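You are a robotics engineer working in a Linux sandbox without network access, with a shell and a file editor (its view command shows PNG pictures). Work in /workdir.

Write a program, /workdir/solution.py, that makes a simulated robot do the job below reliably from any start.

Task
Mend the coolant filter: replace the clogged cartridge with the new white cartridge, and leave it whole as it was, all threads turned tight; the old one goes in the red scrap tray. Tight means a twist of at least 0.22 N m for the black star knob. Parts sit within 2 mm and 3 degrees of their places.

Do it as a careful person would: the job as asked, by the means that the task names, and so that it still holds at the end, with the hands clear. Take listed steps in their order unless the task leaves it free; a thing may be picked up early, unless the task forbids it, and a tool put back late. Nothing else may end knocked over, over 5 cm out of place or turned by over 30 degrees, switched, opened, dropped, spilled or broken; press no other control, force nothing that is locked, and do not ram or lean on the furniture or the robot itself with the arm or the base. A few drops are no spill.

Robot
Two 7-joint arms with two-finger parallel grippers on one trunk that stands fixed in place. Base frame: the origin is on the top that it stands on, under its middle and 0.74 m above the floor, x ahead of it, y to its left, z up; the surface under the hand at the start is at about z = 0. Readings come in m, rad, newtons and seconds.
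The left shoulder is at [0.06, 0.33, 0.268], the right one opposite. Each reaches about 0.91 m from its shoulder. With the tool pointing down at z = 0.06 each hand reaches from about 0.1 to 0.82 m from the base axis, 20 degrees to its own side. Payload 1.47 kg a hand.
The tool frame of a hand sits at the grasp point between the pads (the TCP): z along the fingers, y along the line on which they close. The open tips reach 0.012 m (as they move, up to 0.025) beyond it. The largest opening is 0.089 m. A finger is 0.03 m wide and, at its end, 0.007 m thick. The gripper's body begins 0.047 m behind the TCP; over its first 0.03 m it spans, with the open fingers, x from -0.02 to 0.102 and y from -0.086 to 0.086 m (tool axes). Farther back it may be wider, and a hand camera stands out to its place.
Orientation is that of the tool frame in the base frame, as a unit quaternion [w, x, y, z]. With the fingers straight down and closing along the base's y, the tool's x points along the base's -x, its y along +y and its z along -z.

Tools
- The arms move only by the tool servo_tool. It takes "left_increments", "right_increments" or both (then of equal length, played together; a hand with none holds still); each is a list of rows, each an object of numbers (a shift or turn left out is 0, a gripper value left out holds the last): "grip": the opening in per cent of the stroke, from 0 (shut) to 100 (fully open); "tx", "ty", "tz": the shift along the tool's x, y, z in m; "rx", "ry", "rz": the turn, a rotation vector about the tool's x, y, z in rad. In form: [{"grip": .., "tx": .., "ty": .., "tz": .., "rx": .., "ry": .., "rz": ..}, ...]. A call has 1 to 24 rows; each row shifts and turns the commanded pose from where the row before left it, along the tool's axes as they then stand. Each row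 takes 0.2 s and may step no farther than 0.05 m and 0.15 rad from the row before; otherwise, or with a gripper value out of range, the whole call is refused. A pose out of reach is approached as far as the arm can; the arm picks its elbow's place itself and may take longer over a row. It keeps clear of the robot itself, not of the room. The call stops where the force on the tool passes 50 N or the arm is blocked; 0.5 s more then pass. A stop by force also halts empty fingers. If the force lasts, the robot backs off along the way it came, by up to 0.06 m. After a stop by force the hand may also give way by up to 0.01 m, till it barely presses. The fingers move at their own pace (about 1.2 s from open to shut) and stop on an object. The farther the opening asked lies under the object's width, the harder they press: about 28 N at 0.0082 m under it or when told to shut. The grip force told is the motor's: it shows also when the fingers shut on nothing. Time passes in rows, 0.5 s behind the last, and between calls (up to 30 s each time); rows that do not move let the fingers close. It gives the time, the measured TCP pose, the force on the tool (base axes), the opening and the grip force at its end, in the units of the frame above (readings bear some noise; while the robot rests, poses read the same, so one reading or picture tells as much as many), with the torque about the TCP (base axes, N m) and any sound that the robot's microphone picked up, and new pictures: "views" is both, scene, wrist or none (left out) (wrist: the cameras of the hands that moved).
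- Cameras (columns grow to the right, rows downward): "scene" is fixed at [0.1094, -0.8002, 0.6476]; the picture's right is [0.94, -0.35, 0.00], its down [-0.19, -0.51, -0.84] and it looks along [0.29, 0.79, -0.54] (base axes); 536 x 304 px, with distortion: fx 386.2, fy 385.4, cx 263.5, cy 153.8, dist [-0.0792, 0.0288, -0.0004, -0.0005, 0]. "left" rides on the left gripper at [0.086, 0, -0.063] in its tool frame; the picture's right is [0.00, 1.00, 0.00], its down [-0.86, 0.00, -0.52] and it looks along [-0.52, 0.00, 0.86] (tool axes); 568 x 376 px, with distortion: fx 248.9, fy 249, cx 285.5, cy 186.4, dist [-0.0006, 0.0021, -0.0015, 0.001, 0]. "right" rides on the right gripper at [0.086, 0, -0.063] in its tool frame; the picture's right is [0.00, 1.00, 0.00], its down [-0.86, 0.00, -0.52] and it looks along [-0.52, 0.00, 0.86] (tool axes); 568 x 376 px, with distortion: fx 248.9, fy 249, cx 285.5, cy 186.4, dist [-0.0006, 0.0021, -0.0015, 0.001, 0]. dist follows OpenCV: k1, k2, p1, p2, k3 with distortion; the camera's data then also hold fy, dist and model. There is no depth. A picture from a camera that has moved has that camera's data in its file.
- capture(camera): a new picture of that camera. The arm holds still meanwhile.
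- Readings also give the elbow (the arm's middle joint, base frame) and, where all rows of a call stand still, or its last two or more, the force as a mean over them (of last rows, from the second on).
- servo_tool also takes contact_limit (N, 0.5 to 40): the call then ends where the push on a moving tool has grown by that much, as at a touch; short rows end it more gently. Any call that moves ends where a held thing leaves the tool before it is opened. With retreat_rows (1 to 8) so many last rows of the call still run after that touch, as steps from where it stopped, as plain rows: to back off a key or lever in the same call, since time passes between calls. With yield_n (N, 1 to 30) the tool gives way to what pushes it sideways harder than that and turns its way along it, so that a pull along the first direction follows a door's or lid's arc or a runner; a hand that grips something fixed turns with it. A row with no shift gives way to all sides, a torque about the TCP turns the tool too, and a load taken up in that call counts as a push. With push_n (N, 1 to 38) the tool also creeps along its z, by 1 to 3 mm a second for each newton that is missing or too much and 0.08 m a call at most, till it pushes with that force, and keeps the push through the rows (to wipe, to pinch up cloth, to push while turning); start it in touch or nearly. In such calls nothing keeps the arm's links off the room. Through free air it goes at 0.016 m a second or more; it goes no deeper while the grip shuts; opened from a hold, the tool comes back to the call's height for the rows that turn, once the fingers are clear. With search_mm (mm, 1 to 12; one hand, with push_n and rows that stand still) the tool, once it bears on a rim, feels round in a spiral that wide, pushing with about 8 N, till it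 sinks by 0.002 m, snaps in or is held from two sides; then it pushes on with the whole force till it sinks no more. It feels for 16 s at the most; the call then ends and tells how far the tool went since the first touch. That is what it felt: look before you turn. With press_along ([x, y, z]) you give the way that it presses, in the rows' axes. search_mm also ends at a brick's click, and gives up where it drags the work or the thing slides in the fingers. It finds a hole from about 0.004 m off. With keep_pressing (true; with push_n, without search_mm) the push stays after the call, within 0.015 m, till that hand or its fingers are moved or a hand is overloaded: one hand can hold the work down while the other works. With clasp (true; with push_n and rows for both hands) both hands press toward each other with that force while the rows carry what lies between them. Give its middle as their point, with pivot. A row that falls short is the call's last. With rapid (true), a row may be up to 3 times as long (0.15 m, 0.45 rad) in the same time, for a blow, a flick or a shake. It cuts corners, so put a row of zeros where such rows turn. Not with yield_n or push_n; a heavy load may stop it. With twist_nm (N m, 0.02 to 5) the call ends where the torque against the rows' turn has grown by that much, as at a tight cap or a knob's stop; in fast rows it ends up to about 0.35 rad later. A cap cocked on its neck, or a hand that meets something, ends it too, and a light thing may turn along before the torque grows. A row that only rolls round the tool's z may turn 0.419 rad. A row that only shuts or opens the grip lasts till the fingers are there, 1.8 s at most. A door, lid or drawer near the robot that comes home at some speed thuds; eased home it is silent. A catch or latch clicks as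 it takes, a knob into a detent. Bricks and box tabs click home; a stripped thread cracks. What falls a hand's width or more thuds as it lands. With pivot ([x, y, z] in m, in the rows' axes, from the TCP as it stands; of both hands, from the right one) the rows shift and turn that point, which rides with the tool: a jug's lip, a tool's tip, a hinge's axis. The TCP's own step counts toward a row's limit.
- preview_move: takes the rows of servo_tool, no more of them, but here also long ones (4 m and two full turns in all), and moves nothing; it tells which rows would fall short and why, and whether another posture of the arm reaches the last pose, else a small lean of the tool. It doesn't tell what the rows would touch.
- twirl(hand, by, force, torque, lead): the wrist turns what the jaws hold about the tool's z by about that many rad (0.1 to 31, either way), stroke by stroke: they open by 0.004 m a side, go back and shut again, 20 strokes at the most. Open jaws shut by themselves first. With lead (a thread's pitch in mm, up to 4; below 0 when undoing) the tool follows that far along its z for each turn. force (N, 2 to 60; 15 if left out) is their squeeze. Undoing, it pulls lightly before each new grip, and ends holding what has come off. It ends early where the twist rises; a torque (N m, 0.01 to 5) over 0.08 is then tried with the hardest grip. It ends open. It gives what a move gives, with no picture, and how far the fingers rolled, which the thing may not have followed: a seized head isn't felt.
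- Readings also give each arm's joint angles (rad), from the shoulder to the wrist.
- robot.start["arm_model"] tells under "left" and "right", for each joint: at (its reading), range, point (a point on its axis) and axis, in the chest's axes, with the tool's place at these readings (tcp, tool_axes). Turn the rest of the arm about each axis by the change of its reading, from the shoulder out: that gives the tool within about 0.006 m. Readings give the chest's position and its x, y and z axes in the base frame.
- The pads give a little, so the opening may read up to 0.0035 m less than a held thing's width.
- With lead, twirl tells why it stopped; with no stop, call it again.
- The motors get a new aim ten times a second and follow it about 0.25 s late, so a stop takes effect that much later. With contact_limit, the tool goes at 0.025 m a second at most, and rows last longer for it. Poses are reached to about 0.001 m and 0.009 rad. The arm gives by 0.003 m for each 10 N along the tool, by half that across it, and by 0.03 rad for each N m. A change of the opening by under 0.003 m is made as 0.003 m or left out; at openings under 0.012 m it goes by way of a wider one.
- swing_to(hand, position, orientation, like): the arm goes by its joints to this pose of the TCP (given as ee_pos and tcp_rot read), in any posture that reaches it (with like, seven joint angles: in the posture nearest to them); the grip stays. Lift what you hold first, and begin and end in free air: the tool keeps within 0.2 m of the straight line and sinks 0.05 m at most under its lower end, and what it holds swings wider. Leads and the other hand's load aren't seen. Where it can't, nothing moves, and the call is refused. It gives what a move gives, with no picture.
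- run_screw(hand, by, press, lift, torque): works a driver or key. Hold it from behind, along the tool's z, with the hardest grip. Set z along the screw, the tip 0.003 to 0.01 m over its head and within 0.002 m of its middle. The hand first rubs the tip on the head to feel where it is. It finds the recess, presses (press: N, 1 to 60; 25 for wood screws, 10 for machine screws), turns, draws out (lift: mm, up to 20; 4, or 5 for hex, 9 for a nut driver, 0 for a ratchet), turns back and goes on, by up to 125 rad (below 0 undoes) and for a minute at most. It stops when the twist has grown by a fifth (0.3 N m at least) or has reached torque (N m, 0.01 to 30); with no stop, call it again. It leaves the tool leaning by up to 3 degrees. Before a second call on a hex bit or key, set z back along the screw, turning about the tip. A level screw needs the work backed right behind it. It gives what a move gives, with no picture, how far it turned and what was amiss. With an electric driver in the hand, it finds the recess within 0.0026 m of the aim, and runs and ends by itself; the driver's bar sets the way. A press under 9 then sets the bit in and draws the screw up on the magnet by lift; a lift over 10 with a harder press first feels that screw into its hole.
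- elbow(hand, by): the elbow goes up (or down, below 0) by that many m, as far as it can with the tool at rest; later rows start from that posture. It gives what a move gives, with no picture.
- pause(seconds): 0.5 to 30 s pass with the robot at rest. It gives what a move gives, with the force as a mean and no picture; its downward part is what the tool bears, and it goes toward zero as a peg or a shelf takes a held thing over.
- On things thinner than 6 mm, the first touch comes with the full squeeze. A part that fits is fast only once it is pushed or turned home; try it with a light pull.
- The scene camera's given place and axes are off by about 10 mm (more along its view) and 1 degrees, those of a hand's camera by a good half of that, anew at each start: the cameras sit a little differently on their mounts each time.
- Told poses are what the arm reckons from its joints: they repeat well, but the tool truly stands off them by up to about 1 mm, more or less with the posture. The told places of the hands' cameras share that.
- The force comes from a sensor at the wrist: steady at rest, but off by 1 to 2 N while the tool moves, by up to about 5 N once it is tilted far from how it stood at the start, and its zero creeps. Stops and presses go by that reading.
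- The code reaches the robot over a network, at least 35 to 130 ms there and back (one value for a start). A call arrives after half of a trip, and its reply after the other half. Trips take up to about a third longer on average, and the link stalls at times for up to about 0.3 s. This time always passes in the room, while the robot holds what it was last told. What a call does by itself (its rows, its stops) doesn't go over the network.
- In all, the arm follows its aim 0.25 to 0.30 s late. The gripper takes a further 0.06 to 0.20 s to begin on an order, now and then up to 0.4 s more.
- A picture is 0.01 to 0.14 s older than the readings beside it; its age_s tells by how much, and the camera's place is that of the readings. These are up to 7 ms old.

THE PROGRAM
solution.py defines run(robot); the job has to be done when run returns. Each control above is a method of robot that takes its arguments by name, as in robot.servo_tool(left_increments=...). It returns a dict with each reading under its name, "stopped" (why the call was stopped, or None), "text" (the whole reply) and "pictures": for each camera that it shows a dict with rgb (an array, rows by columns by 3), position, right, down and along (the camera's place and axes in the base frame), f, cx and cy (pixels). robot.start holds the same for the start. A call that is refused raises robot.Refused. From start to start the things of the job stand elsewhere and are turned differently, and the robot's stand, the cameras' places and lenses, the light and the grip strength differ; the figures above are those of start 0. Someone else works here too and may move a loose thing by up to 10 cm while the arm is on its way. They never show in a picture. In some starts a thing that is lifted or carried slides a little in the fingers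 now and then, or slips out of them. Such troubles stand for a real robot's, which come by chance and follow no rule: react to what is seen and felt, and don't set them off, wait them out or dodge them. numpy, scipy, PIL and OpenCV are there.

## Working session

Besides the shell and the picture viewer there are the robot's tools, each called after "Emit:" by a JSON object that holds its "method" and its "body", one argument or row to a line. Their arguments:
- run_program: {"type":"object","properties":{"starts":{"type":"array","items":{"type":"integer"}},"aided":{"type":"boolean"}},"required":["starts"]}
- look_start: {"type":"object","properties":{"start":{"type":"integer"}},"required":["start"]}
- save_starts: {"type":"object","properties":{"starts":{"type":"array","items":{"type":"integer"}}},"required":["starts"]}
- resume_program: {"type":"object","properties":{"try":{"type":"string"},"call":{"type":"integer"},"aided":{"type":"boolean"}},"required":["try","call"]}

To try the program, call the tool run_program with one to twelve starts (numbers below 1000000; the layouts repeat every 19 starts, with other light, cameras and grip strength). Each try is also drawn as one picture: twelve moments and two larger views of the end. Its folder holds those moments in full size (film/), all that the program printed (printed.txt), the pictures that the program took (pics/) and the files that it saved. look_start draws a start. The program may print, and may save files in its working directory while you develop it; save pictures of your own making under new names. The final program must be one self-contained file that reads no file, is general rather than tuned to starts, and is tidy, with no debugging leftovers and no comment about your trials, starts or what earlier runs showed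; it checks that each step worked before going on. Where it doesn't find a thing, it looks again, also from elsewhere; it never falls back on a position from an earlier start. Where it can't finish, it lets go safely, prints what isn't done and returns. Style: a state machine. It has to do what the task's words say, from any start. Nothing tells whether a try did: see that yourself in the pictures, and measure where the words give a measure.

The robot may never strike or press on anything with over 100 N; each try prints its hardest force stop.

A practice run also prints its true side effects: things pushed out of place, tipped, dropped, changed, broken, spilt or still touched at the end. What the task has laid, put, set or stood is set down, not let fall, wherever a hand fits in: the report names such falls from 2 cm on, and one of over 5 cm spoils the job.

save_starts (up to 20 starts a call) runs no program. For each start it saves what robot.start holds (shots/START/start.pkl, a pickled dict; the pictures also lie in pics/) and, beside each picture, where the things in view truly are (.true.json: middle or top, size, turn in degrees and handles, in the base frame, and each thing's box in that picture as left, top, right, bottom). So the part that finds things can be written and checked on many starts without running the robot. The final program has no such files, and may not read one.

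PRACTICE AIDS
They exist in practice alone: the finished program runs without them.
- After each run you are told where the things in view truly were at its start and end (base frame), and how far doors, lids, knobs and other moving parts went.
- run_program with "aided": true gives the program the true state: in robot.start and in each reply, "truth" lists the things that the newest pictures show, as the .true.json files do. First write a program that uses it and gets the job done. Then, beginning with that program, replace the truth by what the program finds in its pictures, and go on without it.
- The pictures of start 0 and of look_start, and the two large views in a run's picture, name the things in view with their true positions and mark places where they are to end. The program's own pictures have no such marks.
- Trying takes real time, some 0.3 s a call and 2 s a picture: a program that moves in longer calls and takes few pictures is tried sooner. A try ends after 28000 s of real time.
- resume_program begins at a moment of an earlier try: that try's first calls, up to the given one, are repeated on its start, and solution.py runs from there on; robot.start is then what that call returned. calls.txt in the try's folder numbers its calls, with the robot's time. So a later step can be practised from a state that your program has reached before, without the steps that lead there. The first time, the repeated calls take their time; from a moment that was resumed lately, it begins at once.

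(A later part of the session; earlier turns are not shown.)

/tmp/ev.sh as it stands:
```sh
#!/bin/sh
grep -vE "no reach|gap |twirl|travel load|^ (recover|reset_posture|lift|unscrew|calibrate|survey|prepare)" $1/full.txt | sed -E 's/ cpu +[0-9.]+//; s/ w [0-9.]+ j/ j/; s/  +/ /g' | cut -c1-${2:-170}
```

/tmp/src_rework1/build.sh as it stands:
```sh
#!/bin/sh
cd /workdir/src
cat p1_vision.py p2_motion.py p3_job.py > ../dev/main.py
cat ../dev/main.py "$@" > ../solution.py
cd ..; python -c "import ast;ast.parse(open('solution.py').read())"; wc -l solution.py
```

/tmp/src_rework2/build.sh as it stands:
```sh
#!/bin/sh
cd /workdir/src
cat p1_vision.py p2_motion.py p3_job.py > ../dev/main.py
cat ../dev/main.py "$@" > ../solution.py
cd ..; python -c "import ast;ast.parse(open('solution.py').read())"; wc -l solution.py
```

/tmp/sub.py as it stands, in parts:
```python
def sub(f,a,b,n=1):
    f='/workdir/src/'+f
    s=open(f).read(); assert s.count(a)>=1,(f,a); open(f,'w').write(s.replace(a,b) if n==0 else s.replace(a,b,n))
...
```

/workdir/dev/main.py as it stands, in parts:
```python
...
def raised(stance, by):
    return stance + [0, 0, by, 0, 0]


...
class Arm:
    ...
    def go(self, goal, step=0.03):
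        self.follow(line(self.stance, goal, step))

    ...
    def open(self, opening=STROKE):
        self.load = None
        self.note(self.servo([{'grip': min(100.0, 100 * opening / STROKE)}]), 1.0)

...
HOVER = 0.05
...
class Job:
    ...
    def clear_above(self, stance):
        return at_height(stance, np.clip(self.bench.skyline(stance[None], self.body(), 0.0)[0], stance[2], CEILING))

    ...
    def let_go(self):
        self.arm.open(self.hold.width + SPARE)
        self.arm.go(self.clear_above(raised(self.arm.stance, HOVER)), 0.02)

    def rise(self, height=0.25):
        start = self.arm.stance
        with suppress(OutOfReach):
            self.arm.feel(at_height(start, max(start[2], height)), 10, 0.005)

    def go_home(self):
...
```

View /workdir/runs/029_start206/film.png

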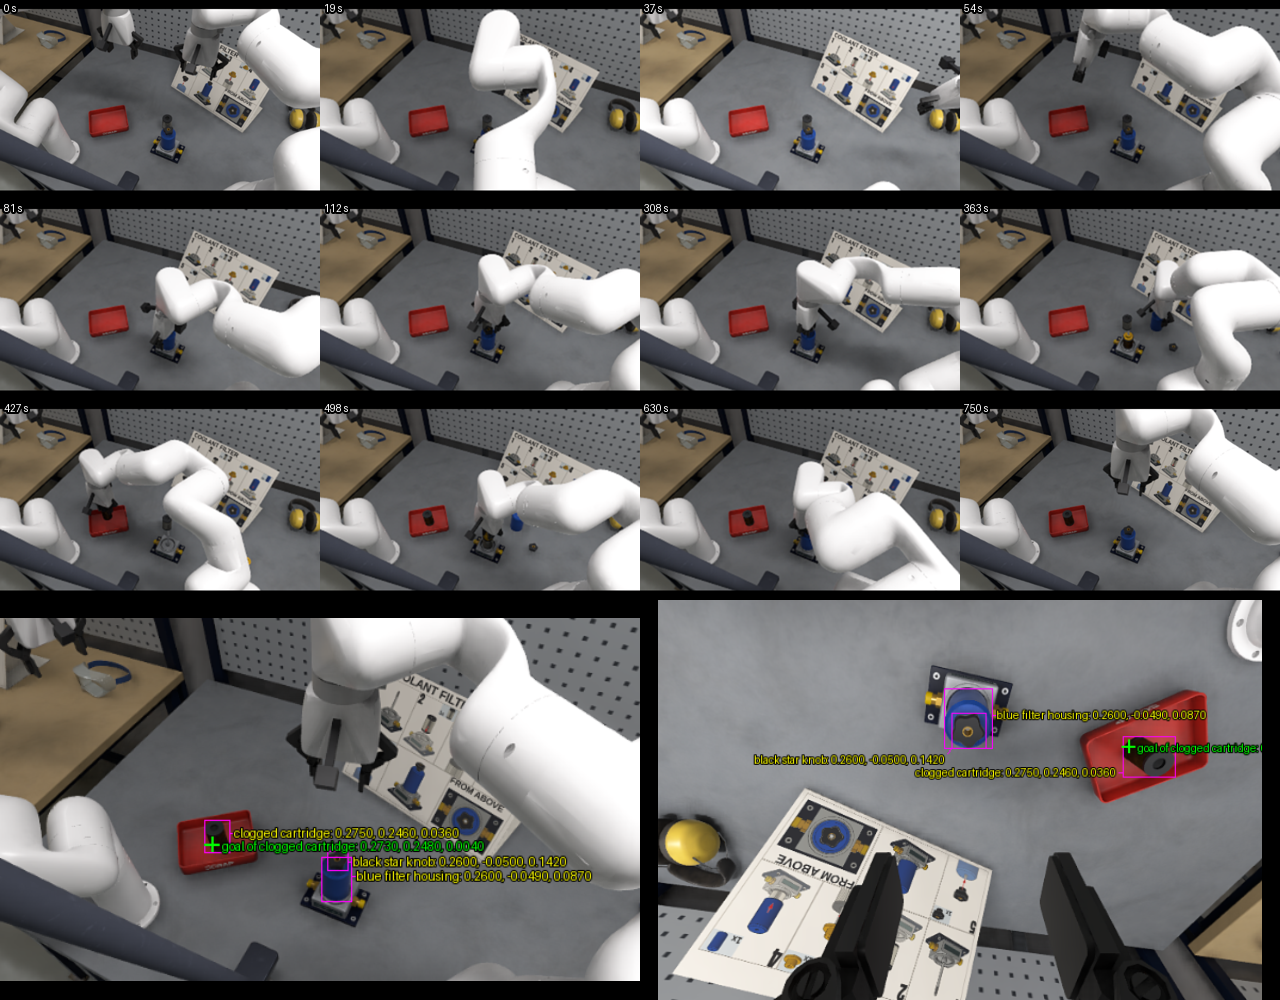

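```bash
cd /workdir/runs; grep -h -B4 "fell short" 0*/full.txt | grep -B4 "^[a-z ]*: the arm fell short" | grep -E "^ [a-z_]+ +[a-z]" | awk '{print $1}' | sort | uniq -c; for f in $(grep -l "fell short" 0*/full.txt); do echo $f; grep -B2 "the arm fell short" $f | cut -c1-150 | head -6; done 2>/dev/null | head -90
```

```text
      1 calibrate
      5 check_seat
      1 draw_clear
      1 grasp
      6 insert
      1 lift
     16 locate
      1 plant
     10 prepare
     36 recover
     29 reset_posture
     11 search
      6 set_down
019_start30/full.txt
 recover     star knob         t    58 cpu  0.0 [ 0.194 -0.087  0.189 -0.075  0.   ] w 0.0889 j [1.3, -0.7, -0.2, 2.7, -0.2, 1.1, -1.9]
 prepare     star knob         t    58 cpu  0.0 [ 0.194 -0.087  0.189 -0.075  0.   ] w 0.0889 j [1.3, -0.7, -0.2, 2.7, -0.2, 1.1, -1.9]
survey: the arm fell short
--
 reset_posture star knob         t    62 cpu  0.0 [ 0.271 -0.1    0.38   0.     0.   ] w 0.0889 j [0.9, -0.5, -0.0, 2.1, -0.0, 1.6, -2.3]
 prepare     star knob         t    62 cpu  0.0 [ 0.271 -0.1    0.38   0.     0.   ] w 0.0889 j [0.9, -0.5, -0.0, 2.1, -0.0, 1.6, -2.3]
020_start30/full.txt
 recover     star knob         t   396 cpu  0.0 [ 0.235 -0.147  0.25  -3.59  -0.008] w 0.0649 j [0.8, -0.8, 0.0, 2.6, 0.0, 1.3, 1.2]
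 locate      star knob         t   400 cpu  0.0 [ 0.233 -0.149  0.084 -3.6   -0.008] w 0.062 j [0.8, -0.5, 0.0, 3.0, 0.1, 0.7, 1.2]
star knob: the arm fell short
020_start39/full.txt
 recover     star knob         t   512 cpu  0.0 [ 0.248 -0.05   0.126 -3.173 -0.012] w 0.0655 j [1.0, -0.3, -0.1, 2.6, -0.0, 0.8, 1.0]
 locate      star knob         t   514 cpu  0.0 [ 0.249 -0.046  0.09  -3.172 -0.011] w 0.0596 j [1.0, -0.2, -0.1, 2.7, 0.0, 0.6, 1.0]
star knob: the arm fell short
--
 reset_posture star knob         t   522 cpu  0.0 [ 0.27  -0.1    0.38  -0.002  0.002] w 0.0596 j [0.9, -0.5, -0.1, 2.1, -0.0, 1.6, -2.3]
 locate      star knob         t   533 cpu  0.0 [ 0.251 -0.043  0.094 -3.164 -0.005] w 0.0648 j [0.8, -0.2, 0.2, 2.7, 0.1, 0.6, 0.9]
022_start57/full.txt
      hover [ 0.176  0.106  0.024 -1.885  1.126] room 1
 set_down    star knob         t   440 cpu  0.8 [ 0.175  0.107  0.05  -1.886  1.115] w 0.036 j [0.3, -2.0, 2.2, 2.7, 3.1, 0.8, -0.8]
star knob: the arm fell short
022_start59/full.txt
 insert      new cartridge     t   735 cpu  0.3 [ 0.256 -0.051  0.109 -0.305 -0.014] w 0.0407 j [0.8, -0.3, 0.2, 2.7, 0.1, 0.7, -1.9]
 check_seat  new cartridge     t   738 cpu  0.0 [ 0.251 -0.053  0.154 -0.307  0.   ] w 0.0673 j [0.8, -0.3, 0.2, 2.6, 0.1, 0.9, -1.9]
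new cartridge: the arm fell short
022_start60/full.txt
 insert      housing           t   942 cpu  0.2 [ 0.26  -0.051  0.119 -0.305  0.009] w 0.056 j [0.8, -0.2, 0.2, 2.6, 0.1, 0.8, -1.9]
 check_seat  housing           t   945 cpu  0.0 [ 0.263 -0.055  0.166 -0.305  0.009] w 0.0815 j [0.8, -0.4, 0.2, 2.6, 0.1, 0.9, -2.0]
housing: the arm fell short
--
 insert      housing           t   993 cpu  0.2 [ 0.259 -0.05   0.119 -0.944  0.004] w 0.056 j [0.7, -0.3, 0.2, 2.6, 0.1, 0.8, -1.3]
 check_seat  housing           t   996 cpu  0.0 [ 0.256 -0.053  0.166 -0.935 -0.001] w 0.0815 j [0.7, -0.4, 0.2, 2.6, 0.1, 0.9, -1.3]
022_start61/full.txt
    ranked 0.84 [ 0.344 -0.091  0.027] tilt 88.3 err [0.9, 0.2, -0.7] true tilt 90
 search      housing           t   417 cpu  1.0 [ 0.288 -0.158  0.31  -0.473  0.097] w 0.0889 j [-2.5, 0.1, 3.1, 1.9, -3.1, -1.4, 1.0]
housing: the arm fell short
--
      hover [ 0.219 -0.274  0.066 -0.942  0.   ] room 19
 grasp       new cartridge     t  1391 cpu  0.1 [ 0.219 -0.274  0.112 -0.943 -0.001] w 0.0668 j [0.0, -1.2, 0.4, 3.2, 0.4, 1.2, -2.2]
025_start57/full.txt
      travel TIGHT [20, 25, -1] z [10, 12, 12, 12, 12, 12, 12, 12, 12, 12, 12, 12, 12, 12, 12, 12, 12, 12, 12, 12, 12, 12, 12, 12, 12, 12, 12, 12, 12,
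 draw_clear  star knob         t   438 cpu  0.1 [ 0.45  -0.253  0.122 -5.178  0.113] w 0.0184 j [-2.8, -0.4, 3.0, 1.8, 3.1, -1.0, -0.8]
star knob: the arm fell short
 recover     star knob         t   445 cpu  0.0 [ 0.45  -0.253  0.25  -5.179  0.115] w 0.0596 j [-2.8, -0.3, 3.0, 1.6, 3.1, -1.3, -0.8]
 reset_posture star knob         t   447 cpu  0.0 [ 0.45  -0.254  0.362 -5.176  0.131] w 0.0596 j [-2.8, -0.3, 3.0, 1.2, 3.1, -1.6, -0.9]
star knob: the arm fell short
025_start61/full.txt
 locate      star knob         t   347 cpu  0.0 [ 0.27 -0.1   0.38  0.   -0.  ] w 0.0593 j [0.9, -0.5, -0.0, 2.1, -0.0, 1.6, -2.3]
 search      star knob         t   362 cpu  0.1 [ 0.156 -0.407  0.322 -3.814  0.347] w 0.0889 j [-1.7, -1.7, 0.1, 2.7, 0.4, 1.9, -0.8]
star knob: the arm fell short
--
 locate      star knob         t   368 cpu  0.0 [ 0.27  -0.1    0.38   0.002  0.002] w 0.0889 j [0.9, -0.5, -0.0, 2.1, -0.0, 1.6, -2.3]
 search      star knob         t   383 cpu  0.1 [ 0.157 -0.407  0.32  -3.816  0.348] w 0.0889 j [-1.7, -1.7, 0.1, 2.7, 0.4, 1.9, -0.8]
026_start57/full.txt
    ranked 0.00 NONE true [0.318, -0.132, 0.02] tilt 90
 search      clogged cartridge t   604 cpu  0.1 [ 0.311 -0.154  0.098 -1.887  1.129] w 0.0888 j [0.0, -0.2, -0.0, 3.1, 1.7, 1.0, -2.8]
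clogged cartridge: the arm fell short
027_start57/full.txt
 insert      new cartridge     t   859 cpu  0.4 [ 0.21  -0.053  0.111 -0.014 -0.01 ] w 0.0408 j [1.2, -0.4, -0.1, 2.8, -0.1, 0.7, -2.0]
 check_seat  new cartridge     t   863 cpu  0.0 [ 0.207 -0.058  0.157 -0.012  0.006] w 0.0672 j [1.2, -0.4, -0.1, 2.7, -0.1, 0.9, -2.0]
new cartridge: the arm fell short
027_start68/full.txt
      hover [ 0.3   -0.22   0.078 -1.571  0.   ] room 26
 set_down    housing           t  1794 cpu  0.3 [ 0.301 -0.218  0.108 -1.571 -0.001] w 0.0552 j [2.4, 1.3, -2.0, 2.8, 1.1, 1.4, -2.0]
housing: the arm fell short
--
      travel load [120, 15, 40] z [43, 43, 40, 37, 34, 31, 28, 25, 22, 19, 16, 15, 15, 15, 15, 15, 15, 15, 15, 15, 15, 15, 15, 12, 10, 10]
 set_down    housing           t  1817 cpu  0.3 [ 0.278 -0.642  0.11  -2.206 -0.007] w 0.0545 j [1.0, 0.2, -2.0, 2.5, 0.3, 0.7, -2.1]
029_start209/full.txt
 insert      new cartridge     t   460 cpu  0.4 [ 0.21  -0.051  0.108  0.    -0.006] w 0.0407 j [1.2, -0.3, -0.1, 2.8, -0.1, 0.7, -2.0]
 check_seat  new cartridge     t   463 cpu  0.0 [ 0.208 -0.053  0.152  0.     0.004] w 0.0672 j [1.2, -0.4, -0.1, 2.7, -0.1, 0.9, -2.0]
new cartridge: the arm fell short
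```

```bash
cd /workdir; python3 - <<'E'
exec(open('/tmp/sub.py').read())
sub(J,'''        self.arm.go(self.clear_above(raised(self.arm.stance, HOVER)), 0.02)
''','''        with suppress(OutOfReach):
            self.arm.go(self.clear_above(raised(self.arm.stance, HOVER)), 0.02)
''')
E
src/build.sh dbg.py x_drop.py
```

```text
1698 solution.py
```

Emit:
{"method": "run_program", "body": {
  "starts": [212,213,214,215,216,217,218,219,220,221,222,223],
  "aided": true
}}

```text
start 212: the program ran to its end; ended at 779 s after 257 calls; force stops 0; side effects: none; picture: runs/030_start212/film.png
truly, at the start (base frame, m): white cartridge middle [0.152, -0.206, 0.032], turned -123.0 degrees; blue filter housing middle [0.26, -0.05, 0.087], turned -90.0 degrees; black star knob middle [0.26, -0.05, 0.143], turned -90.0 degrees; scrap top [0.158, 0.122, 0.004], turned -111.0 degrees; leaflet middle [0.605, -0.063, 0.133], turned -111.0 degrees
truly, at the end (base frame, m): blue filter housing middle [0.26, -0.049, 0.087], turned -90.0 degrees; black star knob middle [0.26, -0.05, 0.142], turned -141.0 degrees; clogged cartridge middle [0.161, 0.121, 0.036], turned -54.0 degrees; scrap top [0.158, 0.122, 0.004], turned -111.0 degrees; red scrap tray middle [0.158, 0.122, 0.018], turned -111.0 degrees
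Done: the new cartridge is in, the knob is tight and the clogged cartridge is in the tray.

start 213: the program ran to its end; ended at 749 s after 238 calls; force stops 0; side effects: none; picture: runs/030_start213/film.png
truly, at the start (base frame, m): white cartridge middle [0.22, -0.274, 0.032], turned -176.0 degrees; blue filter housing middle [0.26, -0.15, 0.087], turned -90.0 degrees; black star knob middle [0.26, -0.15, 0.143], turned -90.0 degrees; scrap top [0.306, 0.047, 0.004], turned -122.0 degrees; leaflet middle [0.549, -0.055, 0.133], turned -97.0 degrees; red scrap tray middle [0.306, 0.047, 0.018], turned -122.0 degrees
truly, at the end (base frame, m): blue filter housing middle [0.26, -0.15, 0.087], turned -81.0 degrees; black star knob middle [0.26, -0.15, 0.142], turned -125.0 degrees; clogged cartridge middle [0.305, 0.045, 0.036], turned -72.0 degrees; leaflet middle [0.549, -0.055, 0.133], turned -97.0 degrees; red scrap tray middle [0.306, 0.047, 0.018], turned -122.0 degrees
Done: the new cartridge is in, the knob is tight and the clogged cartridge is in the tray.

start 214: the program ran to its end; ended at 842 s after 294 calls; force stops 0; side effects: none; picture: runs/030_start214/film.png
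truly, at the start (base frame, m): white cartridge middle [0.282, -0.161, 0.032], turned -173.0 degrees; blue filter housing middle [0.21, -0.15, 0.087], turned -90.0 degrees; black star knob middle [0.21, -0.15, 0.143], turned -90.0 degrees; scrap top [0.173, 0.123, 0.004], turned -124.0 degrees; leaflet middle [0.482, -0.187, 0.133], turned -71.0 degrees; red scrap tray middle [0.173, 0.123, 0.018], turned -124.0 degrees
truly, at the end (base frame, m): white cartridge middle [0.21, -0.15, 0.074], turned -12.0 degrees; blue filter housing middle [0.21, -0.15, 0.087], turned -126.0 degrees; black star knob middle [0.21, -0.15, 0.142], turned -123.0 degrees; clogged cartridge middle [0.175, 0.125, 0.036], turned -54.0 degrees; scrap top [0.173, 0.123, 0.004], turned -124.0 degrees; leaflet middle [0.482, -0.187, 0.133], turned -71.0 degrees
housing: it slipped out of the fingers
retainer: it slipped out of the fingers
Done: the new cartridge is in, the knob is tight and the clogged cartridge is in the tray.

start 215: the program ran to its end; ended at 1218 s after 464 calls; force stops 0; side effects: none; picture: runs/030_start215/film.png
truly, at the start (base frame, m): white cartridge middle [0.327, -0.203, 0.032], turned 91.0 degrees; blue filter housing middle [0.26, -0.05, 0.087], turned -90.0 degrees; black star knob middle [0.26, -0.05, 0.143], turned -90.0 degrees; scrap top [0.216, 0.19, 0.004], turned -53.0 degrees; leaflet middle [0.56, 0.078, 0.133], turned -109.0 degrees; red scrap tray middle [0.216, 0.19, 0.018], turned -53.0 degrees
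truly, at the end (base frame, m): white cartridge middle [0.26, -0.05, 0.074], turned -26.0 degrees; blue filter housing middle [0.26, -0.05, 0.087], turned -90.0 degrees; black star knob middle [0.26, -0.05, 0.142], turned 143.0 degrees; clogged cartridge middle [0.216, 0.19, 0.036], turned -72.0 degrees; scrap top [0.216, 0.19, 0.004], turned -53.0 degrees; leaflet middle [0.56, 0.078, 0.133], turned -109.0 degrees; red scrap tray middle [0.216, 0.19, 0.018], turned -53.0 degrees
star knob: it slipped out of the fingers
star knob: it is not where it was expected
star knob: it slipped out of the fingers
star knob: it slipped out of the fingers
new cartridge: it slipped out of the fingers
new cartridge: it is not where it was expected
new cartridge: it slipped out of the fingers
Done: the new cartridge is in, the knob is tight and the clogged cartridge is in the tray.

start 216: the program ran to its end; ended at 899 s after 323 calls; force stops 0; side effects: none; picture: runs/030_start216/film.png
truly, at the start (base frame, m): white cartridge middle [0.24, -0.295, 0.032], turned 111.0 degrees; blue filter housing middle [0.26, -0.15, 0.087], turned -90.0 degrees; black star knob middle [0.26, -0.15, 0.143], turned -90.0 degrees; scrap top [0.148, 0.119, 0.004], turned -96.0 degrees; leaflet middle [0.535, -0.171, 0.133], turned -110.0 degrees; red scrap tray middle [0.148, 0.119, 0.018], turned -96.0 degrees
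truly, at the end (base frame, m): white cartridge middle [0.26, -0.15, 0.074], turned 148.0 degrees; blue filter housing middle [0.26, -0.15, 0.087], turned -91.0 degrees; black star knob middle [0.26, -0.15, 0.142], turned -57.0 degrees; leaflet middle [0.535, -0.171, 0.133], turned -110.0 degrees
star knob: it slipped out of the fingers
clogged cartridge: it slipped out of the fingers
star knob: it slipped out of the fingers
Done: the new cartridge is in, the knob is tight and the clogged cartridge is in the tray.

start 217: the program ran to its end; ended at 2420 s after 964 calls; force stops 0; side effects: none; picture: runs/030_start217/film.png
truly, at the start (base frame, m): white cartridge middle [0.2, -0.198, 0.032], turned 24.0 degrees; blue filter housing middle [0.26, -0.05, 0.087], turned -90.0 degrees; black star knob middle [0.26, -0.05, 0.143], turned -90.0 degrees; scrap top [0.204, 0.172, 0.004], turned -125.0 degrees; leaflet middle [0.53, -0.187, 0.133], turned -107.0 degrees; red scrap tray middle [0.204, 0.172, 0.018], turned -125.0 degrees
truly, at the end (base frame, m): white cartridge middle [0.304, -0.217, 0.021], turned -126.0 degrees; yellow retainer middle [0.437, -0.507, 0.011], turned -91.0 degrees; blue filter housing middle [0.3, -0.46, 0.045], turned 172.0 degrees; black star knob middle [0.4, 0.101, 0.012], turned -109.0 degrees; clogged cartridge middle [0.205, 0.17, 0.036], turned -72.0 degrees; scrap top [0.204, 0.172, 0.004], turned -125.0 degrees; leaflet middle [0.531, -0.187, 0.133], turned -106.0 degrees
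housing: it slipped out of the fingers
retainer: it slipped out of the fingers
retainer: it slipped out of the fingers
new cartridge: it slipped out of the fingers
new cartridge: it is not where it was expected
new cartridge: it slipped out of the fingers
new cartridge: it slipped out of the fingers
new cartridge: it is not where it was expected
new cartridge: it is not where it was expected
new cartridge: there is no clear way to the place
new cartridge: it is not where it was expected
new cartridge: it is not where it was expected
Not done: new cartridge onto the filter, retainer onto the filter, housing onto the filter, star knob onto the filter, knob tightened.

start 218: the program ran to its end; ended at 843 s after 285 calls; force stops 0; side effects: none; picture: runs/030_start218/film.png
truly, at the start (base frame, m): white cartridge middle [0.297, -0.039, 0.032], turned -101.0 degrees; blue filter housing middle [0.21, -0.1, 0.087], turned -90.0 degrees; black star knob middle [0.21, -0.1, 0.143], turned -90.0 degrees; leaflet middle [0.531, 0.004, 0.133], turned -74.0 degrees; red scrap tray middle [0.183, 0.194, 0.018], turned -80.0 degrees
truly, at the end (base frame, m): white cartridge middle [0.21, -0.1, 0.074], turned -101.0 degrees; blue filter housing middle [0.209, -0.1, 0.087], turned -90.0 degrees; black star knob middle [0.21, -0.1, 0.142], turned -121.0 degrees; clogged cartridge middle [0.185, 0.191, 0.036], turned -63.0 degrees; scrap top [0.183, 0.194, 0.004], turned -80.0 degrees; leaflet middle [0.531, 0.004, 0.133], turned -74.0 degrees
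clogged cartridge: it slipped out of the fingers
clogged cartridge: it slipped out of the fingers
clogged cartridge: it slipped out of the fingers
Done: the new cartridge is in, the knob is tight and the clogged cartridge is in the tray.

start 219: the program ran to its end; ended at 819 s after 277 calls; force stops 0; side effects: none; picture: runs/030_start219/film.png
truly, at the start (base frame, m): white cartridge middle [0.118, -0.021, 0.032], turned 145.0 degrees; blue filter housing middle [0.16, -0.15, 0.087], turned -90.0 degrees; black star knob middle [0.16, -0.15, 0.143], turned -90.0 degrees; scrap top [0.216, 0.123, 0.004], turned -99.0 degrees; leaflet middle [0.444, -0.067, 0.133], turned -81.0 degrees; red scrap tray middle [0.216, 0.123, 0.018], turned -99.0 degrees
truly, at the end (base frame, m): blue filter housing middle [0.161, -0.15, 0.087], turned -90.0 degrees; black star knob middle [0.16, -0.15, 0.142], turned -117.0 degrees; clogged cartridge middle [0.214, 0.12, 0.036], turned -90.0 degrees; scrap top [0.216, 0.123, 0.004], turned -99.0 degrees; leaflet middle [0.444, -0.067, 0.133], turned -81.0 degrees
new cartridge: it slipped out of the fingers
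Done: the new cartridge is in, the knob is tight and the clogged cartridge is in the tray.

start 220: the program ran to its end; ended at 901 s after 438 calls; force stops 0; side effects: none; picture: runs/030_start220/film.png
truly, at the start (base frame, m): white cartridge middle [-0.002, -0.11, 0.032], turned -120.0 degrees; blue filter housing middle [0.21, -0.1, 0.087], turned -90.0 degrees; black star knob middle [0.21, -0.1, 0.143], turned -90.0 degrees; scrap top [0.19, 0.131, 0.004], turned -67.0 degrees; leaflet middle [0.467, 0.021, 0.133], turned -104.0 degrees; red scrap tray middle [0.19, 0.131, 0.018], turned -67.0 degrees
truly, at the end (base frame, m): white cartridge middle [-0.002, -0.11, 0.032], turned -120.0 degrees; yellow retainer middle [0.46, -0.339, 0.014], turned -45.0 degrees; blue filter housing middle [0.32, -0.419, 0.045], turned -180.0 degrees; black star knob middle [0.34, -0.28, 0.012], turned -144.0 degrees; clogged cartridge middle [0.21, -0.1, 0.074], turned -90.0 degrees; scrap top [0.19, 0.131, 0.004], turned -67.0 degrees; ear defenders middle [0.62, -0.6, 0.041], turned -80.0 degrees; leaflet middle [0.467, 0.021, 0.133], turned -104.0 degrees; blue soft jaw middle [0.46, -0.72, 0.012], turned -83.0 degrees
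star knob: it slipped out of the fingers
housing: it slipped out of the fingers
retainer: it slipped out of the fingers
retainer: it slipped out of the fingers
Not done: retainer off the filter, clogged cartridge into the tray, new cartridge onto the filter, retainer onto the filter, housing onto the filter, star knob onto the filter, knob tightened.

start 221: the program ran to its end; ended at 847 s after 299 calls; force stops 0; side effects: none; picture: runs/030_start221/film.png
truly, at the start (base frame, m): white cartridge middle [0.339, -0.105, 0.032], turned -2.0 degrees; blue filter housing middle [0.26, 0.0, 0.087], turned -90.0 degrees; black star knob middle [0.26, 0.0, 0.143], turned -90.0 degrees; scrap top [0.323, 0.259, 0.004], turned -57.0 degrees; red scrap tray middle [0.323, 0.259, 0.018], turned -57.0 degrees; leaflet middle [0.56, -0.019, 0.133], turned -85.0 degrees
truly, at the end (base frame, m): white cartridge middle [0.26, 0.0, 0.074], turned 16.0 degrees; blue filter housing middle [0.26, 0.0, 0.087], turned -90.0 degrees; black star knob middle [0.26, 0.0, 0.142], turned -144.0 degrees; clogged cartridge middle [0.325, 0.261, 0.036], turned -90.0 degrees; scrap top [0.323, 0.259, 0.004], turned -57.0 degrees; leaflet middle [0.56, -0.019, 0.133], turned -85.0 degrees
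retainer: it slipped out of the fingers
retainer: it slipped out of the fingers
Done: the new cartridge is in, the knob is tight and the clogged cartridge is in the tray.

start 222: the program ran to its end; ended at 751 s after 244 calls; force stops 0; side effects: none; picture: runs/030_start222/film.png
truly, at the start (base frame, m): white cartridge middle [0.166, -0.195, 0.032], turned 137.0 degrees; blue filter housing middle [0.26, -0.15, 0.087], turned -90.0 degrees; black star knob middle [0.26, -0.15, 0.143], turned -90.0 degrees; scrap top [0.207, 0.036, 0.004], turned -76.0 degrees; leaflet middle [0.543, -0.103, 0.133], turned -95.0 degrees; red scrap tray middle [0.207, 0.036, 0.018], turned -76.0 degrees
truly, at the end (base frame, m): blue filter housing middle [0.26, -0.151, 0.087], turned -90.0 degrees; black star knob middle [0.26, -0.15, 0.142], turned -129.0 degrees; clogged cartridge middle [0.206, 0.035, 0.036], turned -72.0 degrees; scrap top [0.207, 0.036, 0.004], turned -76.0 degrees; leaflet middle [0.543, -0.103, 0.133], turned -95.0 degrees; red scrap tray middle [0.207, 0.036, 0.018], turned -76.0 degrees
Done: the new cartridge is in, the knob is tight and the clogged cartridge is in the tray.

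start 223: the program ran to its end; ended at 1291 s after 441 calls; force stops 1, the hardest at 50 N; side effects: none; picture: runs/030_start223/film.png
truly, at the start (base frame, m): white cartridge middle [0.264, -0.374, 0.032], turned -152.0 degrees; blue filter housing middle [0.26, -0.05, 0.087], turned -90.0 degrees; black star knob middle [0.26, -0.05, 0.143], turned -90.0 degrees; scrap top [0.224, 0.235, 0.004], turned -108.0 degrees; leaflet middle [0.514, 0.006, 0.133], turned -77.0 degrees; red scrap tray middle [0.224, 0.235, 0.018], turned -108.0 degrees
truly, at the end (base frame, m): blue filter housing middle [0.261, -0.049, 0.087], turned -90.0 degrees; black star knob middle [0.26, -0.05, 0.142], turned -32.0 degrees; clogged cartridge middle [0.226, 0.235, 0.036], turned -72.0 degrees; scrap top [0.224, 0.235, 0.004], turned -108.0 degrees; leaflet middle [0.514, 0.006, 0.133], turned -77.0 degrees
star knob: it slipped out of the fingers
star knob: the force on the tool passed its limit at 50 N (the readings are from after the stop); the commanded pose is now the measured one
star knob: it slipped out of the fingers
star knob: it slipped out of the fingers
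retainer: it slipped out of the fingers
new cartridge: it slipped out of the fingers
Done: the new cartridge is in, the knob is tight and the clogged cartridge is in the tray.
```

```bash
cd /workdir/runs; /tmp/ev.sh 030_start220 170 | sed -n '22,200p'
```

```text
 hover [ 0.34 -0.28 0.032 -0.942 0. ] room 45
 spot #28 [ 0.339 -0.28 0.011] tilt 0.0 err [-0.6, 0.0, -0.6] true tilt 0 share 0.77
 set_down star knob t 406 [ 0.34 -0.28 0.082 -0.947 0.001] j [0.5, -0.4, -0.4, 2.9, -0.2, 0.6, -1.9]
 hover [ 0.21 -0.1 0.12 0. 0. ] room 53
 on_rod #29 [ 0.21 -0.1 0.086] tilt 0.0 err [0.4, 0.1, -0.9] true tilt 0 over seat -0.1
 locate housing t 414 [ 0.21 -0.1 0.17 0.001 0.001] j [1.0, -0.6, -0.0, 2.8, -0.0, 1.0, -2.1]
 hover [ 0.21 -0.1 0.12 0. 0. ] room 53
 grasp housing t 420 [ 0.21 -0.1 0.12 0.001 -0.002] j [1.0, -0.5, -0.0, 2.9, -0.0, 0.8, -2.1]
 DROP housing lift [ 0.21 -0.1 0.158 0.001 -0.002]
housing: it slipped out of the fingers
 hover [ 0.21 -0.1 0.12 0. 0. ] room 53
 on_rod #30 [ 0.21 -0.1 0.086] tilt 0.0 err [0.4, -0.3, -1.1] true tilt 0 over seat -0.3
 locate housing t 433 [ 0.21 -0.1 0.17 0. 0. ] j [1.0, -0.6, -0.0, 2.8, -0.0, 1.0, -2.1]
 hover [ 0.21 -0.1 0.12 0. 0. ] room 53
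 grasp housing t 439 [ 0.211 -0.1 0.12 -0.002 0.001] j [1.0, -0.5, -0.0, 2.9, -0.0, 0.8, -2.1]
 regauge #31 True slide [0.0, 0.0, 0.0] [ 0.21 -0.1 0.202] tilt 0.1 err [1.2, -0.4, -0.7] true tilt 0 over seat 116.1
 hover [ 0.32 -0.42 0.078 -1.571 0. ] room 94
 spot #32 [ 0.32 -0.419 0.044] tilt 0.0 err [0.1, -0.1, -0.8] true tilt 0 share 0.95
 set_down housing t 454 [ 0.32 -0.42 0.127 -1.569 0.001] j [0.1, -0.6, -0.5, 2.8, -0.3, 0.9, -1.6]
 hover [ 0.21 -0.1 0.137 0. 0. ] room 67
 on_rod #33 [ 0.21 -0.1 0.111] tilt 0.0 err [0.2, 0.0, -0.7] true tilt 0 over seat -0.4
 locate retainer t 462 [ 0.211 -0.1 0.187 -0. -0. ] j [1.0, -0.7, -0.0, 2.7, -0.0, 1.1, -2.1]
 hover [ 0.21 -0.1 0.137 -0. 0. ] room 67
 grasp retainer t 468 [ 0.211 -0.1 0.137 -0.001 -0. ] j [1.0, -0.6, -0.0, 2.8, -0.0, 0.9, -2.1]
 regauge #34 True slide [0.0, 0.0, 0.0] [ 0.21 -0.1 0.169] tilt 0.0 err [-0.1, -0.2, -0.4] true tilt 0 over seat 56.9
 DROP retainer set_down [ 0.225 -0.141 0.191 -0.168 -0. ]
 set_down retainer t 475 [ 0.231 -0.159 0.155 -0.251 -0.002] j [0.9, -0.8, -0.1, 2.9, -0.1, 1.0, -2.0]
retainer: it slipped out of the fingers
 locate retainer t 480 [ 0.231 -0.159 0.25 -0.251 -0.001] j [0.9, -0.9, -0.1, 2.7, -0.0, 1.3, -2.1]
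 ranked 1.04 [ 0.175 -0.443 0.011] tilt 180.0 err [0.4, -0.6, -0.3] true tilt 180 UNSEEN
 on_rod #38 NONE true [0.175, -0.442, 0.011] tilt 180 
 ranked 1.04 [ 0.175 -0.443 0.011] tilt 180.0 err [0.4, -0.6, -0.3] true tilt 180 UNSEEN
 ranked 1.88 [ 0.174 -0.442 0.011] tilt 180.0 err [-0.8, -0.4, -0.3] true tilt 180
 search retainer t 560 [ 0.33 -0.4 0.38 -5.596 0.351] j [-0.5, -0.5, 0.3, 2.0, -0.1, 1.8, 2.2]
 hover [ 0.176 -0.441 0.029 -2.513 -0.26 ] room 19
 spot #45 [ 0.175 -0.443 0.011] tilt 180.0 err [0.3, -0.7, -0.3] true tilt 180 share 0.89
 locate retainer t 578 [ 0.176 -0.441 0.079 -2.514 -0.259] j [0.3, -1.3, -1.0, 3.1, -1.1, 1.6, -0.3]
 hover [ 0.177 -0.441 0.029 -2.513 -0.26 ] room 18
 grasp retainer t 585 [ 0.177 -0.442 0.029 -2.514 -0.26 ] j [0.3, -1.2, -1.3, 3.1, -1.3, 1.4, -0.3]
 set_down retainer t 596 [ 0.464 -0.355 0.058 -1.253 0.402] j [1.6, -0.9, -1.8, 2.3, -0.7, 1.0, -1.6]
retainer: it slipped out of the fingers
 locate retainer t 605 [ 0.464 -0.355 0.25 -1.254 0.402] j [1.4, -0.8, -1.3, 2.1, -0.4, 1.4, -1.6]
 ranked 1.87 [ 0.47 -0.398 0.011] tilt 180.0 err [-0.5, -0.6, -0.3] true tilt 180
 search retainer t 623 [ 0.461 -0.344 0.24 -5.478 0.35 ] j [-0.4, -0.0, 0.5, 2.0, -0.2, 1.4, 2.5]
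 hover [ 0.47 -0.398 0.028 -2.513 0. ] room 82
 spot #50 [ 0.469 -0.398 0.011] tilt 180.0 err [-0.7, -0.6, -0.3] true tilt 180 share 0.92
 locate retainer t 638 [ 0.469 -0.398 0.078 -2.513 0. ] j [-0.1, 0.1, -0.1, 2.4, 0.0, 0.6, -0.8]
 hover [ 0.469 -0.398 0.028 -2.513 0. ] room 82
 grasp retainer t 645 [ 0.469 -0.397 0.028 -2.513 0. ] j [-0.1, 0.2, -0.1, 2.5, 0.0, 0.5, -0.8]
 hover [ 0.46 -0.34 0.028 -1.257 0.001] room 44
 spot #52 [ 0.46 -0.341 0.011] tilt 180.0 err [-9.7, 56.5, -0.3] true tilt 180 UNSEEN share 0.92
 set_down retainer t 657 [ 0.461 -0.34 0.078 -1.251 -0. ] j [-0.1, 0.0, 0.1, 2.5, -0.0, 0.6, -1.9]
 hover [ 0.46 -0.341 0.028 -1.257 0. ] room 44
 spot #53 [ 0.46 -0.34 0.011] tilt 180.0 err [-9.6, 56.5, -0.3] true tilt 180 UNSEEN share 0.93
 locate retainer t 660 [ 0.46 -0.341 0.078 -1.257 -0. ] j [-0.1, 0.0, 0.1, 2.5, -0.0, 0.6, -1.9]
 hover [ 0.46 -0.34 0.028 -1.257 0. ] room 44
 grasp retainer t 667 [ 0.46 -0.34 0.028 -1.258 -0. ] j [-0.1, 0.2, 0.1, 2.5, -0.0, 0.5, -1.9]
 hover [ 0.46 -0.34 0.028 -1.257 0. ] room 44
 spot #55 [ 0.46 -0.34 0.011] tilt 180.0 err [0.4, -0.2, -0.3] true tilt 180 share 0.93
 set_down retainer t 677 [ 0.46 -0.34 0.078 -1.26 -0. ] j [-0.1, 0.0, 0.1, 2.5, -0.0, 0.6, -1.9]
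 hover [ 0.46 -0.34 0.028 -1.257 0. ] room 44
 spot #56 [ 0.46 -0.34 0.011] tilt 180.0 err [0.4, -0.2, -0.3] true tilt 180 share 0.93
 locate retainer t 679 [ 0.46 -0.34 0.078 -1.255 -0. ] j [-0.1, 0.0, 0.1, 2.5, -0.0, 0.6, -1.9]
 hover [ 0.46 -0.34 0.028 -1.257 0. ] room 44
 grasp retainer t 686 [ 0.46 -0.34 0.028 -1.258 0.001] j [-0.1, 0.2, 0.1, 2.5, -0.0, 0.5, -1.9]
 hover [ 0.46 -0.34 0.028 -1.257 0.002] room 44
 spot #58 [ 0.461 -0.34 0.011] tilt 180.0 err [0.8, -0.4, -0.3] true tilt 180 UNSEEN share 0.92
 set_down retainer t 696 [ 0.461 -0.34 0.078 -1.251 -0.001] j [-0.1, 0.0, 0.1, 2.5, -0.0, 0.6, -1.9]
 hover [ 0.461 -0.34 0.028 -1.257 0. ] room 44
 spot #59 [ 0.461 -0.34 0.011] tilt 180.0 err [0.9, -0.5, -0.3] true tilt 180 UNSEEN share 0.92
 locate retainer t 698 [ 0.461 -0.34 0.078 -1.257 0.001] j [-0.1, 0.0, 0.1, 2.5, 0.0, 0.6, -1.9]
 hover [ 0.461 -0.34 0.028 -1.257 0. ] room 44
 grasp retainer t 705 [ 0.461 -0.341 0.028 -1.258 0. ] j [-0.1, 0.2, 0.1, 2.5, -0.0, 0.5, -1.9]
 hover [ 0.46 -0.34 0.028 -1.257 0. ] room 44
 spot #61 [ 0.46 -0.34 0.011] tilt 180.0 err [0.3, 0.3, -0.3] true tilt 180 UNSEEN share 0.92
 set_down retainer t 715 [ 0.46 -0.34 0.078 -1.26 0.001] j [-0.1, 0.0, 0.1, 2.5, 0.0, 0.6, -1.9]
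 hover [ 0.46 -0.34 0.028 -1.257 0. ] room 44
 spot #62 [ 0.46 -0.34 0.011] tilt 180.0 err [0.3, 0.4, -0.3] true tilt 180 UNSEEN share 0.91
 locate retainer t 718 [ 0.46 -0.34 0.078 -1.255 0.001] j [-0.1, 0.0, 0.1, 2.5, 0.0, 0.6, -1.9]
 hover [ 0.46 -0.34 0.028 -1.257 0. ] room 44
 grasp retainer t 725 [ 0.46 -0.34 0.028 -1.258 0.001] j [-0.1, 0.2, 0.1, 2.5, -0.0, 0.5, -1.9]
 hover [ 0.46 -0.341 0.028 -1.257 0.002] room 44
 spot #64 [ 0.46 -0.34 0.011] tilt 180.0 err [0.3, -0.4, -0.3] true tilt 180 share 0.91
 set_down retainer t 735 [ 0.46 -0.341 0.078 -1.252 0.002] j [-0.1, 0.0, 0.1, 2.5, -0.0, 0.6, -1.9]
 hover [ 0.46 -0.34 0.028 -1.257 0. ] room 44
 spot #65 [ 0.46 -0.34 0.011] tilt 180.0 err [0.4, -0.5, -0.3] true tilt 180 share 0.90
 locate retainer t 737 [ 0.46 -0.34 0.078 -1.257 0.001] j [-0.1, 0.0, 0.1, 2.5, -0.0, 0.6, -1.9]
 hover [ 0.46 -0.34 0.028 -1.257 0. ] room 44
 grasp retainer t 744 [ 0.46 -0.341 0.028 -1.258 0.001] j [-0.1, 0.2, 0.1, 2.5, -0.0, 0.5, -1.9]
 hover [ 0.46 -0.341 0.029 -1.257 0.002] room 44
 spot #67 [ 0.46 -0.34 0.011] tilt 180.0 err [-0.5, -0.4, -0.3] true tilt 180 share 0.91
 set_down retainer t 754 [ 0.461 -0.34 0.079 -1.259 0.002] j [-0.1, 0.0, 0.1, 2.5, -0.0, 0.6, -1.9]
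 hover [ 0.46 -0.34 0.028 -1.257 0. ] room 44
 spot #68 [ 0.461 -0.34 0.011] tilt 180.0 err [-0.3, -0.2, -0.3] true tilt 180 share 0.92
 locate retainer t 756 [ 0.461 -0.34 0.078 -1.257 0.001] j [-0.1, 0.0, 0.1, 2.5, -0.0, 0.6, -1.9]
 hover [ 0.461 -0.34 0.028 -1.257 0. ] room 44
 grasp retainer t 763 [ 0.46 -0.34 0.028 -1.255 -0.002] j [-0.1, 0.2, 0.1, 2.5, -0.0, 0.5, -1.9]
 hover [ 0.465 -0.354 0.025 -1.257 1.023] room 29
 spot #70 [ 0.46 -0.34 0.014] tilt 121.7 err [-0.4, -0.1, 0.2] true tilt 122 share 0.94
 set_down retainer t 775 [ 0.464 -0.354 0.075 -1.257 1.022] j [-0.5, 0.6, 0.1, 1.9, 0.6, 1.5, -2.6]
 hover [ 0.46 -0.343 0.03 -1.293 0. ] room 43
 spot #71 [ 0.46 -0.34 0.014] tilt 123.4 err [0.1, -0.3, 0.2] true tilt 122 share 0.83
 locate retainer t 782 [ 0.46 -0.343 0.08 -1.294 0. ] j [-0.3, 0.0, 0.2, 2.5, -0.0, 0.6, -1.9]
 hover [ 0.461 -0.343 0.03 -1.299 0. ] room 43
 grasp retainer t 788 [ 0.461 -0.343 0.03 -1.297 -0. ] j [-0.3, 0.2, 0.2, 2.5, -0.1, 0.5, -1.8]
 hover [ 0.461 -0.343 0.031 -1.257 0.018] room 48
 spot #73 [ 0.46 -0.34 0.014] tilt 123.4 err [0.0, -0.1, 0.3] true tilt 122 share 0.84
 set_down retainer t 798 [ 0.461 -0.343 0.081 -1.259 0.02 ] j [-0.3, 0.0, 0.2, 2.5, 0.0, 0.6, -1.9]
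 hover [ 0.461 -0.343 0.03 -1.253 0. ] room 44
 spot #74 [ 0.46 -0.34 0.014] tilt 124.1 err [0.3, -0.4, 0.1] true tilt 122 share 0.86
 locate retainer t 800 [ 0.461 -0.343 0.081 -1.253 -0. ] j [-0.3, 0.0, 0.2, 2.5, -0.0, 0.6, -1.9]
 hover [ 0.461 -0.343 0.03 -1.254 0. ] room 44
 grasp retainer t 807 [ 0.461 -0.343 0.03 -1.253 0. ] j [-0.3, 0.2, 0.2, 2.5, -0.1, 0.5, -1.9]
 hover [ 0.461 -0.344 0.03 -1.257 0.014] room 48
 spot #76 [ 0.46 -0.34 0.014] tilt 123.3 err [-0.5, -0.8, 0.3] true tilt 122 share 0.86
 set_down retainer t 816 [ 0.461 -0.344 0.08 -1.253 0.018] j [-0.3, 0.0, 0.2, 2.5, 0.0, 0.6, -1.9]
 hover [ 0.46 -0.342 0.03 -1.259 0. ] room 44
 spot #77 [ 0.46 -0.34 0.014] tilt 124.3 err [-0.2, -1.1, 0.3] true tilt 122 share 0.83
 locate retainer t 819 [ 0.46 -0.342 0.08 -1.26 -0. ] j [-0.3, 0.0, 0.2, 2.5, -0.0, 0.6, -1.9]
 hover [ 0.461 -0.343 0.03 -1.264 0. ] room 44
 grasp retainer t 826 [ 0.461 -0.343 0.03 -1.263 -0. ] j [-0.3, 0.2, 0.2, 2.5, -0.1, 0.5, -1.8]
 hover [ 0.461 -0.343 0.031 -1.257 0.02 ] room 48
 spot #79 [ 0.46 -0.341 0.014] tilt 123.3 err [0.5, -0.7, 0.1] true tilt 122 share 0.85
 set_down retainer t 835 [ 0.461 -0.344 0.08 -1.263 0.015] j [-0.3, 0.0, 0.2, 2.5, 0.0, 0.6, -1.9]
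 hover [ 0.461 -0.343 0.03 -1.254 0. ] room 44
 spot #80 [ 0.46 -0.341 0.014] tilt 124.3 err [0.3, -0.9, 0.2] true tilt 122 share 0.84
 locate retainer t 838 [ 0.462 -0.343 0.08 -1.254 0. ] j [-0.3, 0.0, 0.2, 2.5, -0.0, 0.6, -1.9]
 hover [ 0.461 -0.343 0.03 -1.261 0. ] room 44
 grasp retainer t 844 [ 0.461 -0.343 0.03 -1.261 0.001] j [-0.3, 0.2, 0.2, 2.5, -0.1, 0.5, -1.9]
 hover [ 0.461 -0.343 0.031 -1.257 0.014] room 48
 spot #82 [ 0.459 -0.34 0.014] tilt 123.4 err [0.0, -1.0, 0.3] true tilt 122 share 0.86
 set_down retainer t 854 [ 0.461 -0.343 0.08 -1.253 0.018] j [-0.3, 0.0, 0.2, 2.5, 0.0, 0.6, -1.9]
 hover [ 0.46 -0.342 0.03 -1.249 0. ] room 44
 spot #83 [ 0.459 -0.34 0.014] tilt 124.3 err [0.3, -1.0, 0.2] true tilt 122 share 0.83
 locate retainer t 856 [ 0.46 -0.342 0.08 -1.25 -0. ] j [-0.3, 0.0, 0.2, 2.5, -0.0, 0.6, -1.9]
 hover [ 0.46 -0.342 0.03 -1.251 0. ] room 44
 grasp retainer t 863 [ 0.46 -0.343 0.03 -1.252 -0. ] j [-0.3, 0.2, 0.2, 2.5, -0.1, 0.5, -1.9]
 hover [ 0.461 -0.343 0.031 -1.257 0.024] room 48
 spot #85 [ 0.459 -0.34 0.014] tilt 123.0 err [-0.6, -0.4, 0.3] true tilt 122 share 0.86
 set_down retainer t 872 [ 0.461 -0.344 0.081 -1.26 0.022] j [-0.3, 0.0, 0.2, 2.5, 0.0, 0.6, -1.9]
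 hover [ 0.46 -0.343 0.03 -1.258 0. ] room 44
 spot #86 [ 0.46 -0.341 0.014] tilt 124.1 err [-0.4, -0.7, 0.2] true tilt 122 share 0.85
 locate retainer t 875 [ 0.46 -0.343 0.08 -1.256 0.001] j [-0.3, 0.0, 0.2, 2.5, -0.0, 0.6, -1.9]
 hover [ 0.46 -0.343 0.03 -1.26 0. ] room 44
 grasp retainer t 881 [ 0.46 -0.343 0.03 -1.26 0. ] j [-0.3, 0.2, 0.2, 2.5, -0.1, 0.5, -1.9]
 hover [ 0.461 -0.344 0.03 -1.257 0.016] room 48
 spot #88 [ 0.46 -0.34 0.014] tilt 123.5 err [0.0, -0.7, 0.5] true tilt 122 share 0.85
 set_down retainer t 891 [ 0.461 -0.343 0.08 -1.253 0.017] j [-0.3, 0.0, 0.3, 2.5, 0.0, 0.6, -1.9]
Not done: retainer off the filter, clogged cartridge into the tray, new cartridge onto the filter, retainer onto the filter, housing onto the filter, star knob onto the f
 give_up retainer t 901 [ 0.461 -0.343 0.25 -1.253 0.016] j [-0.3, -0.2, 0.2, 2.2, 0.1, 1.2, -2.0]
```

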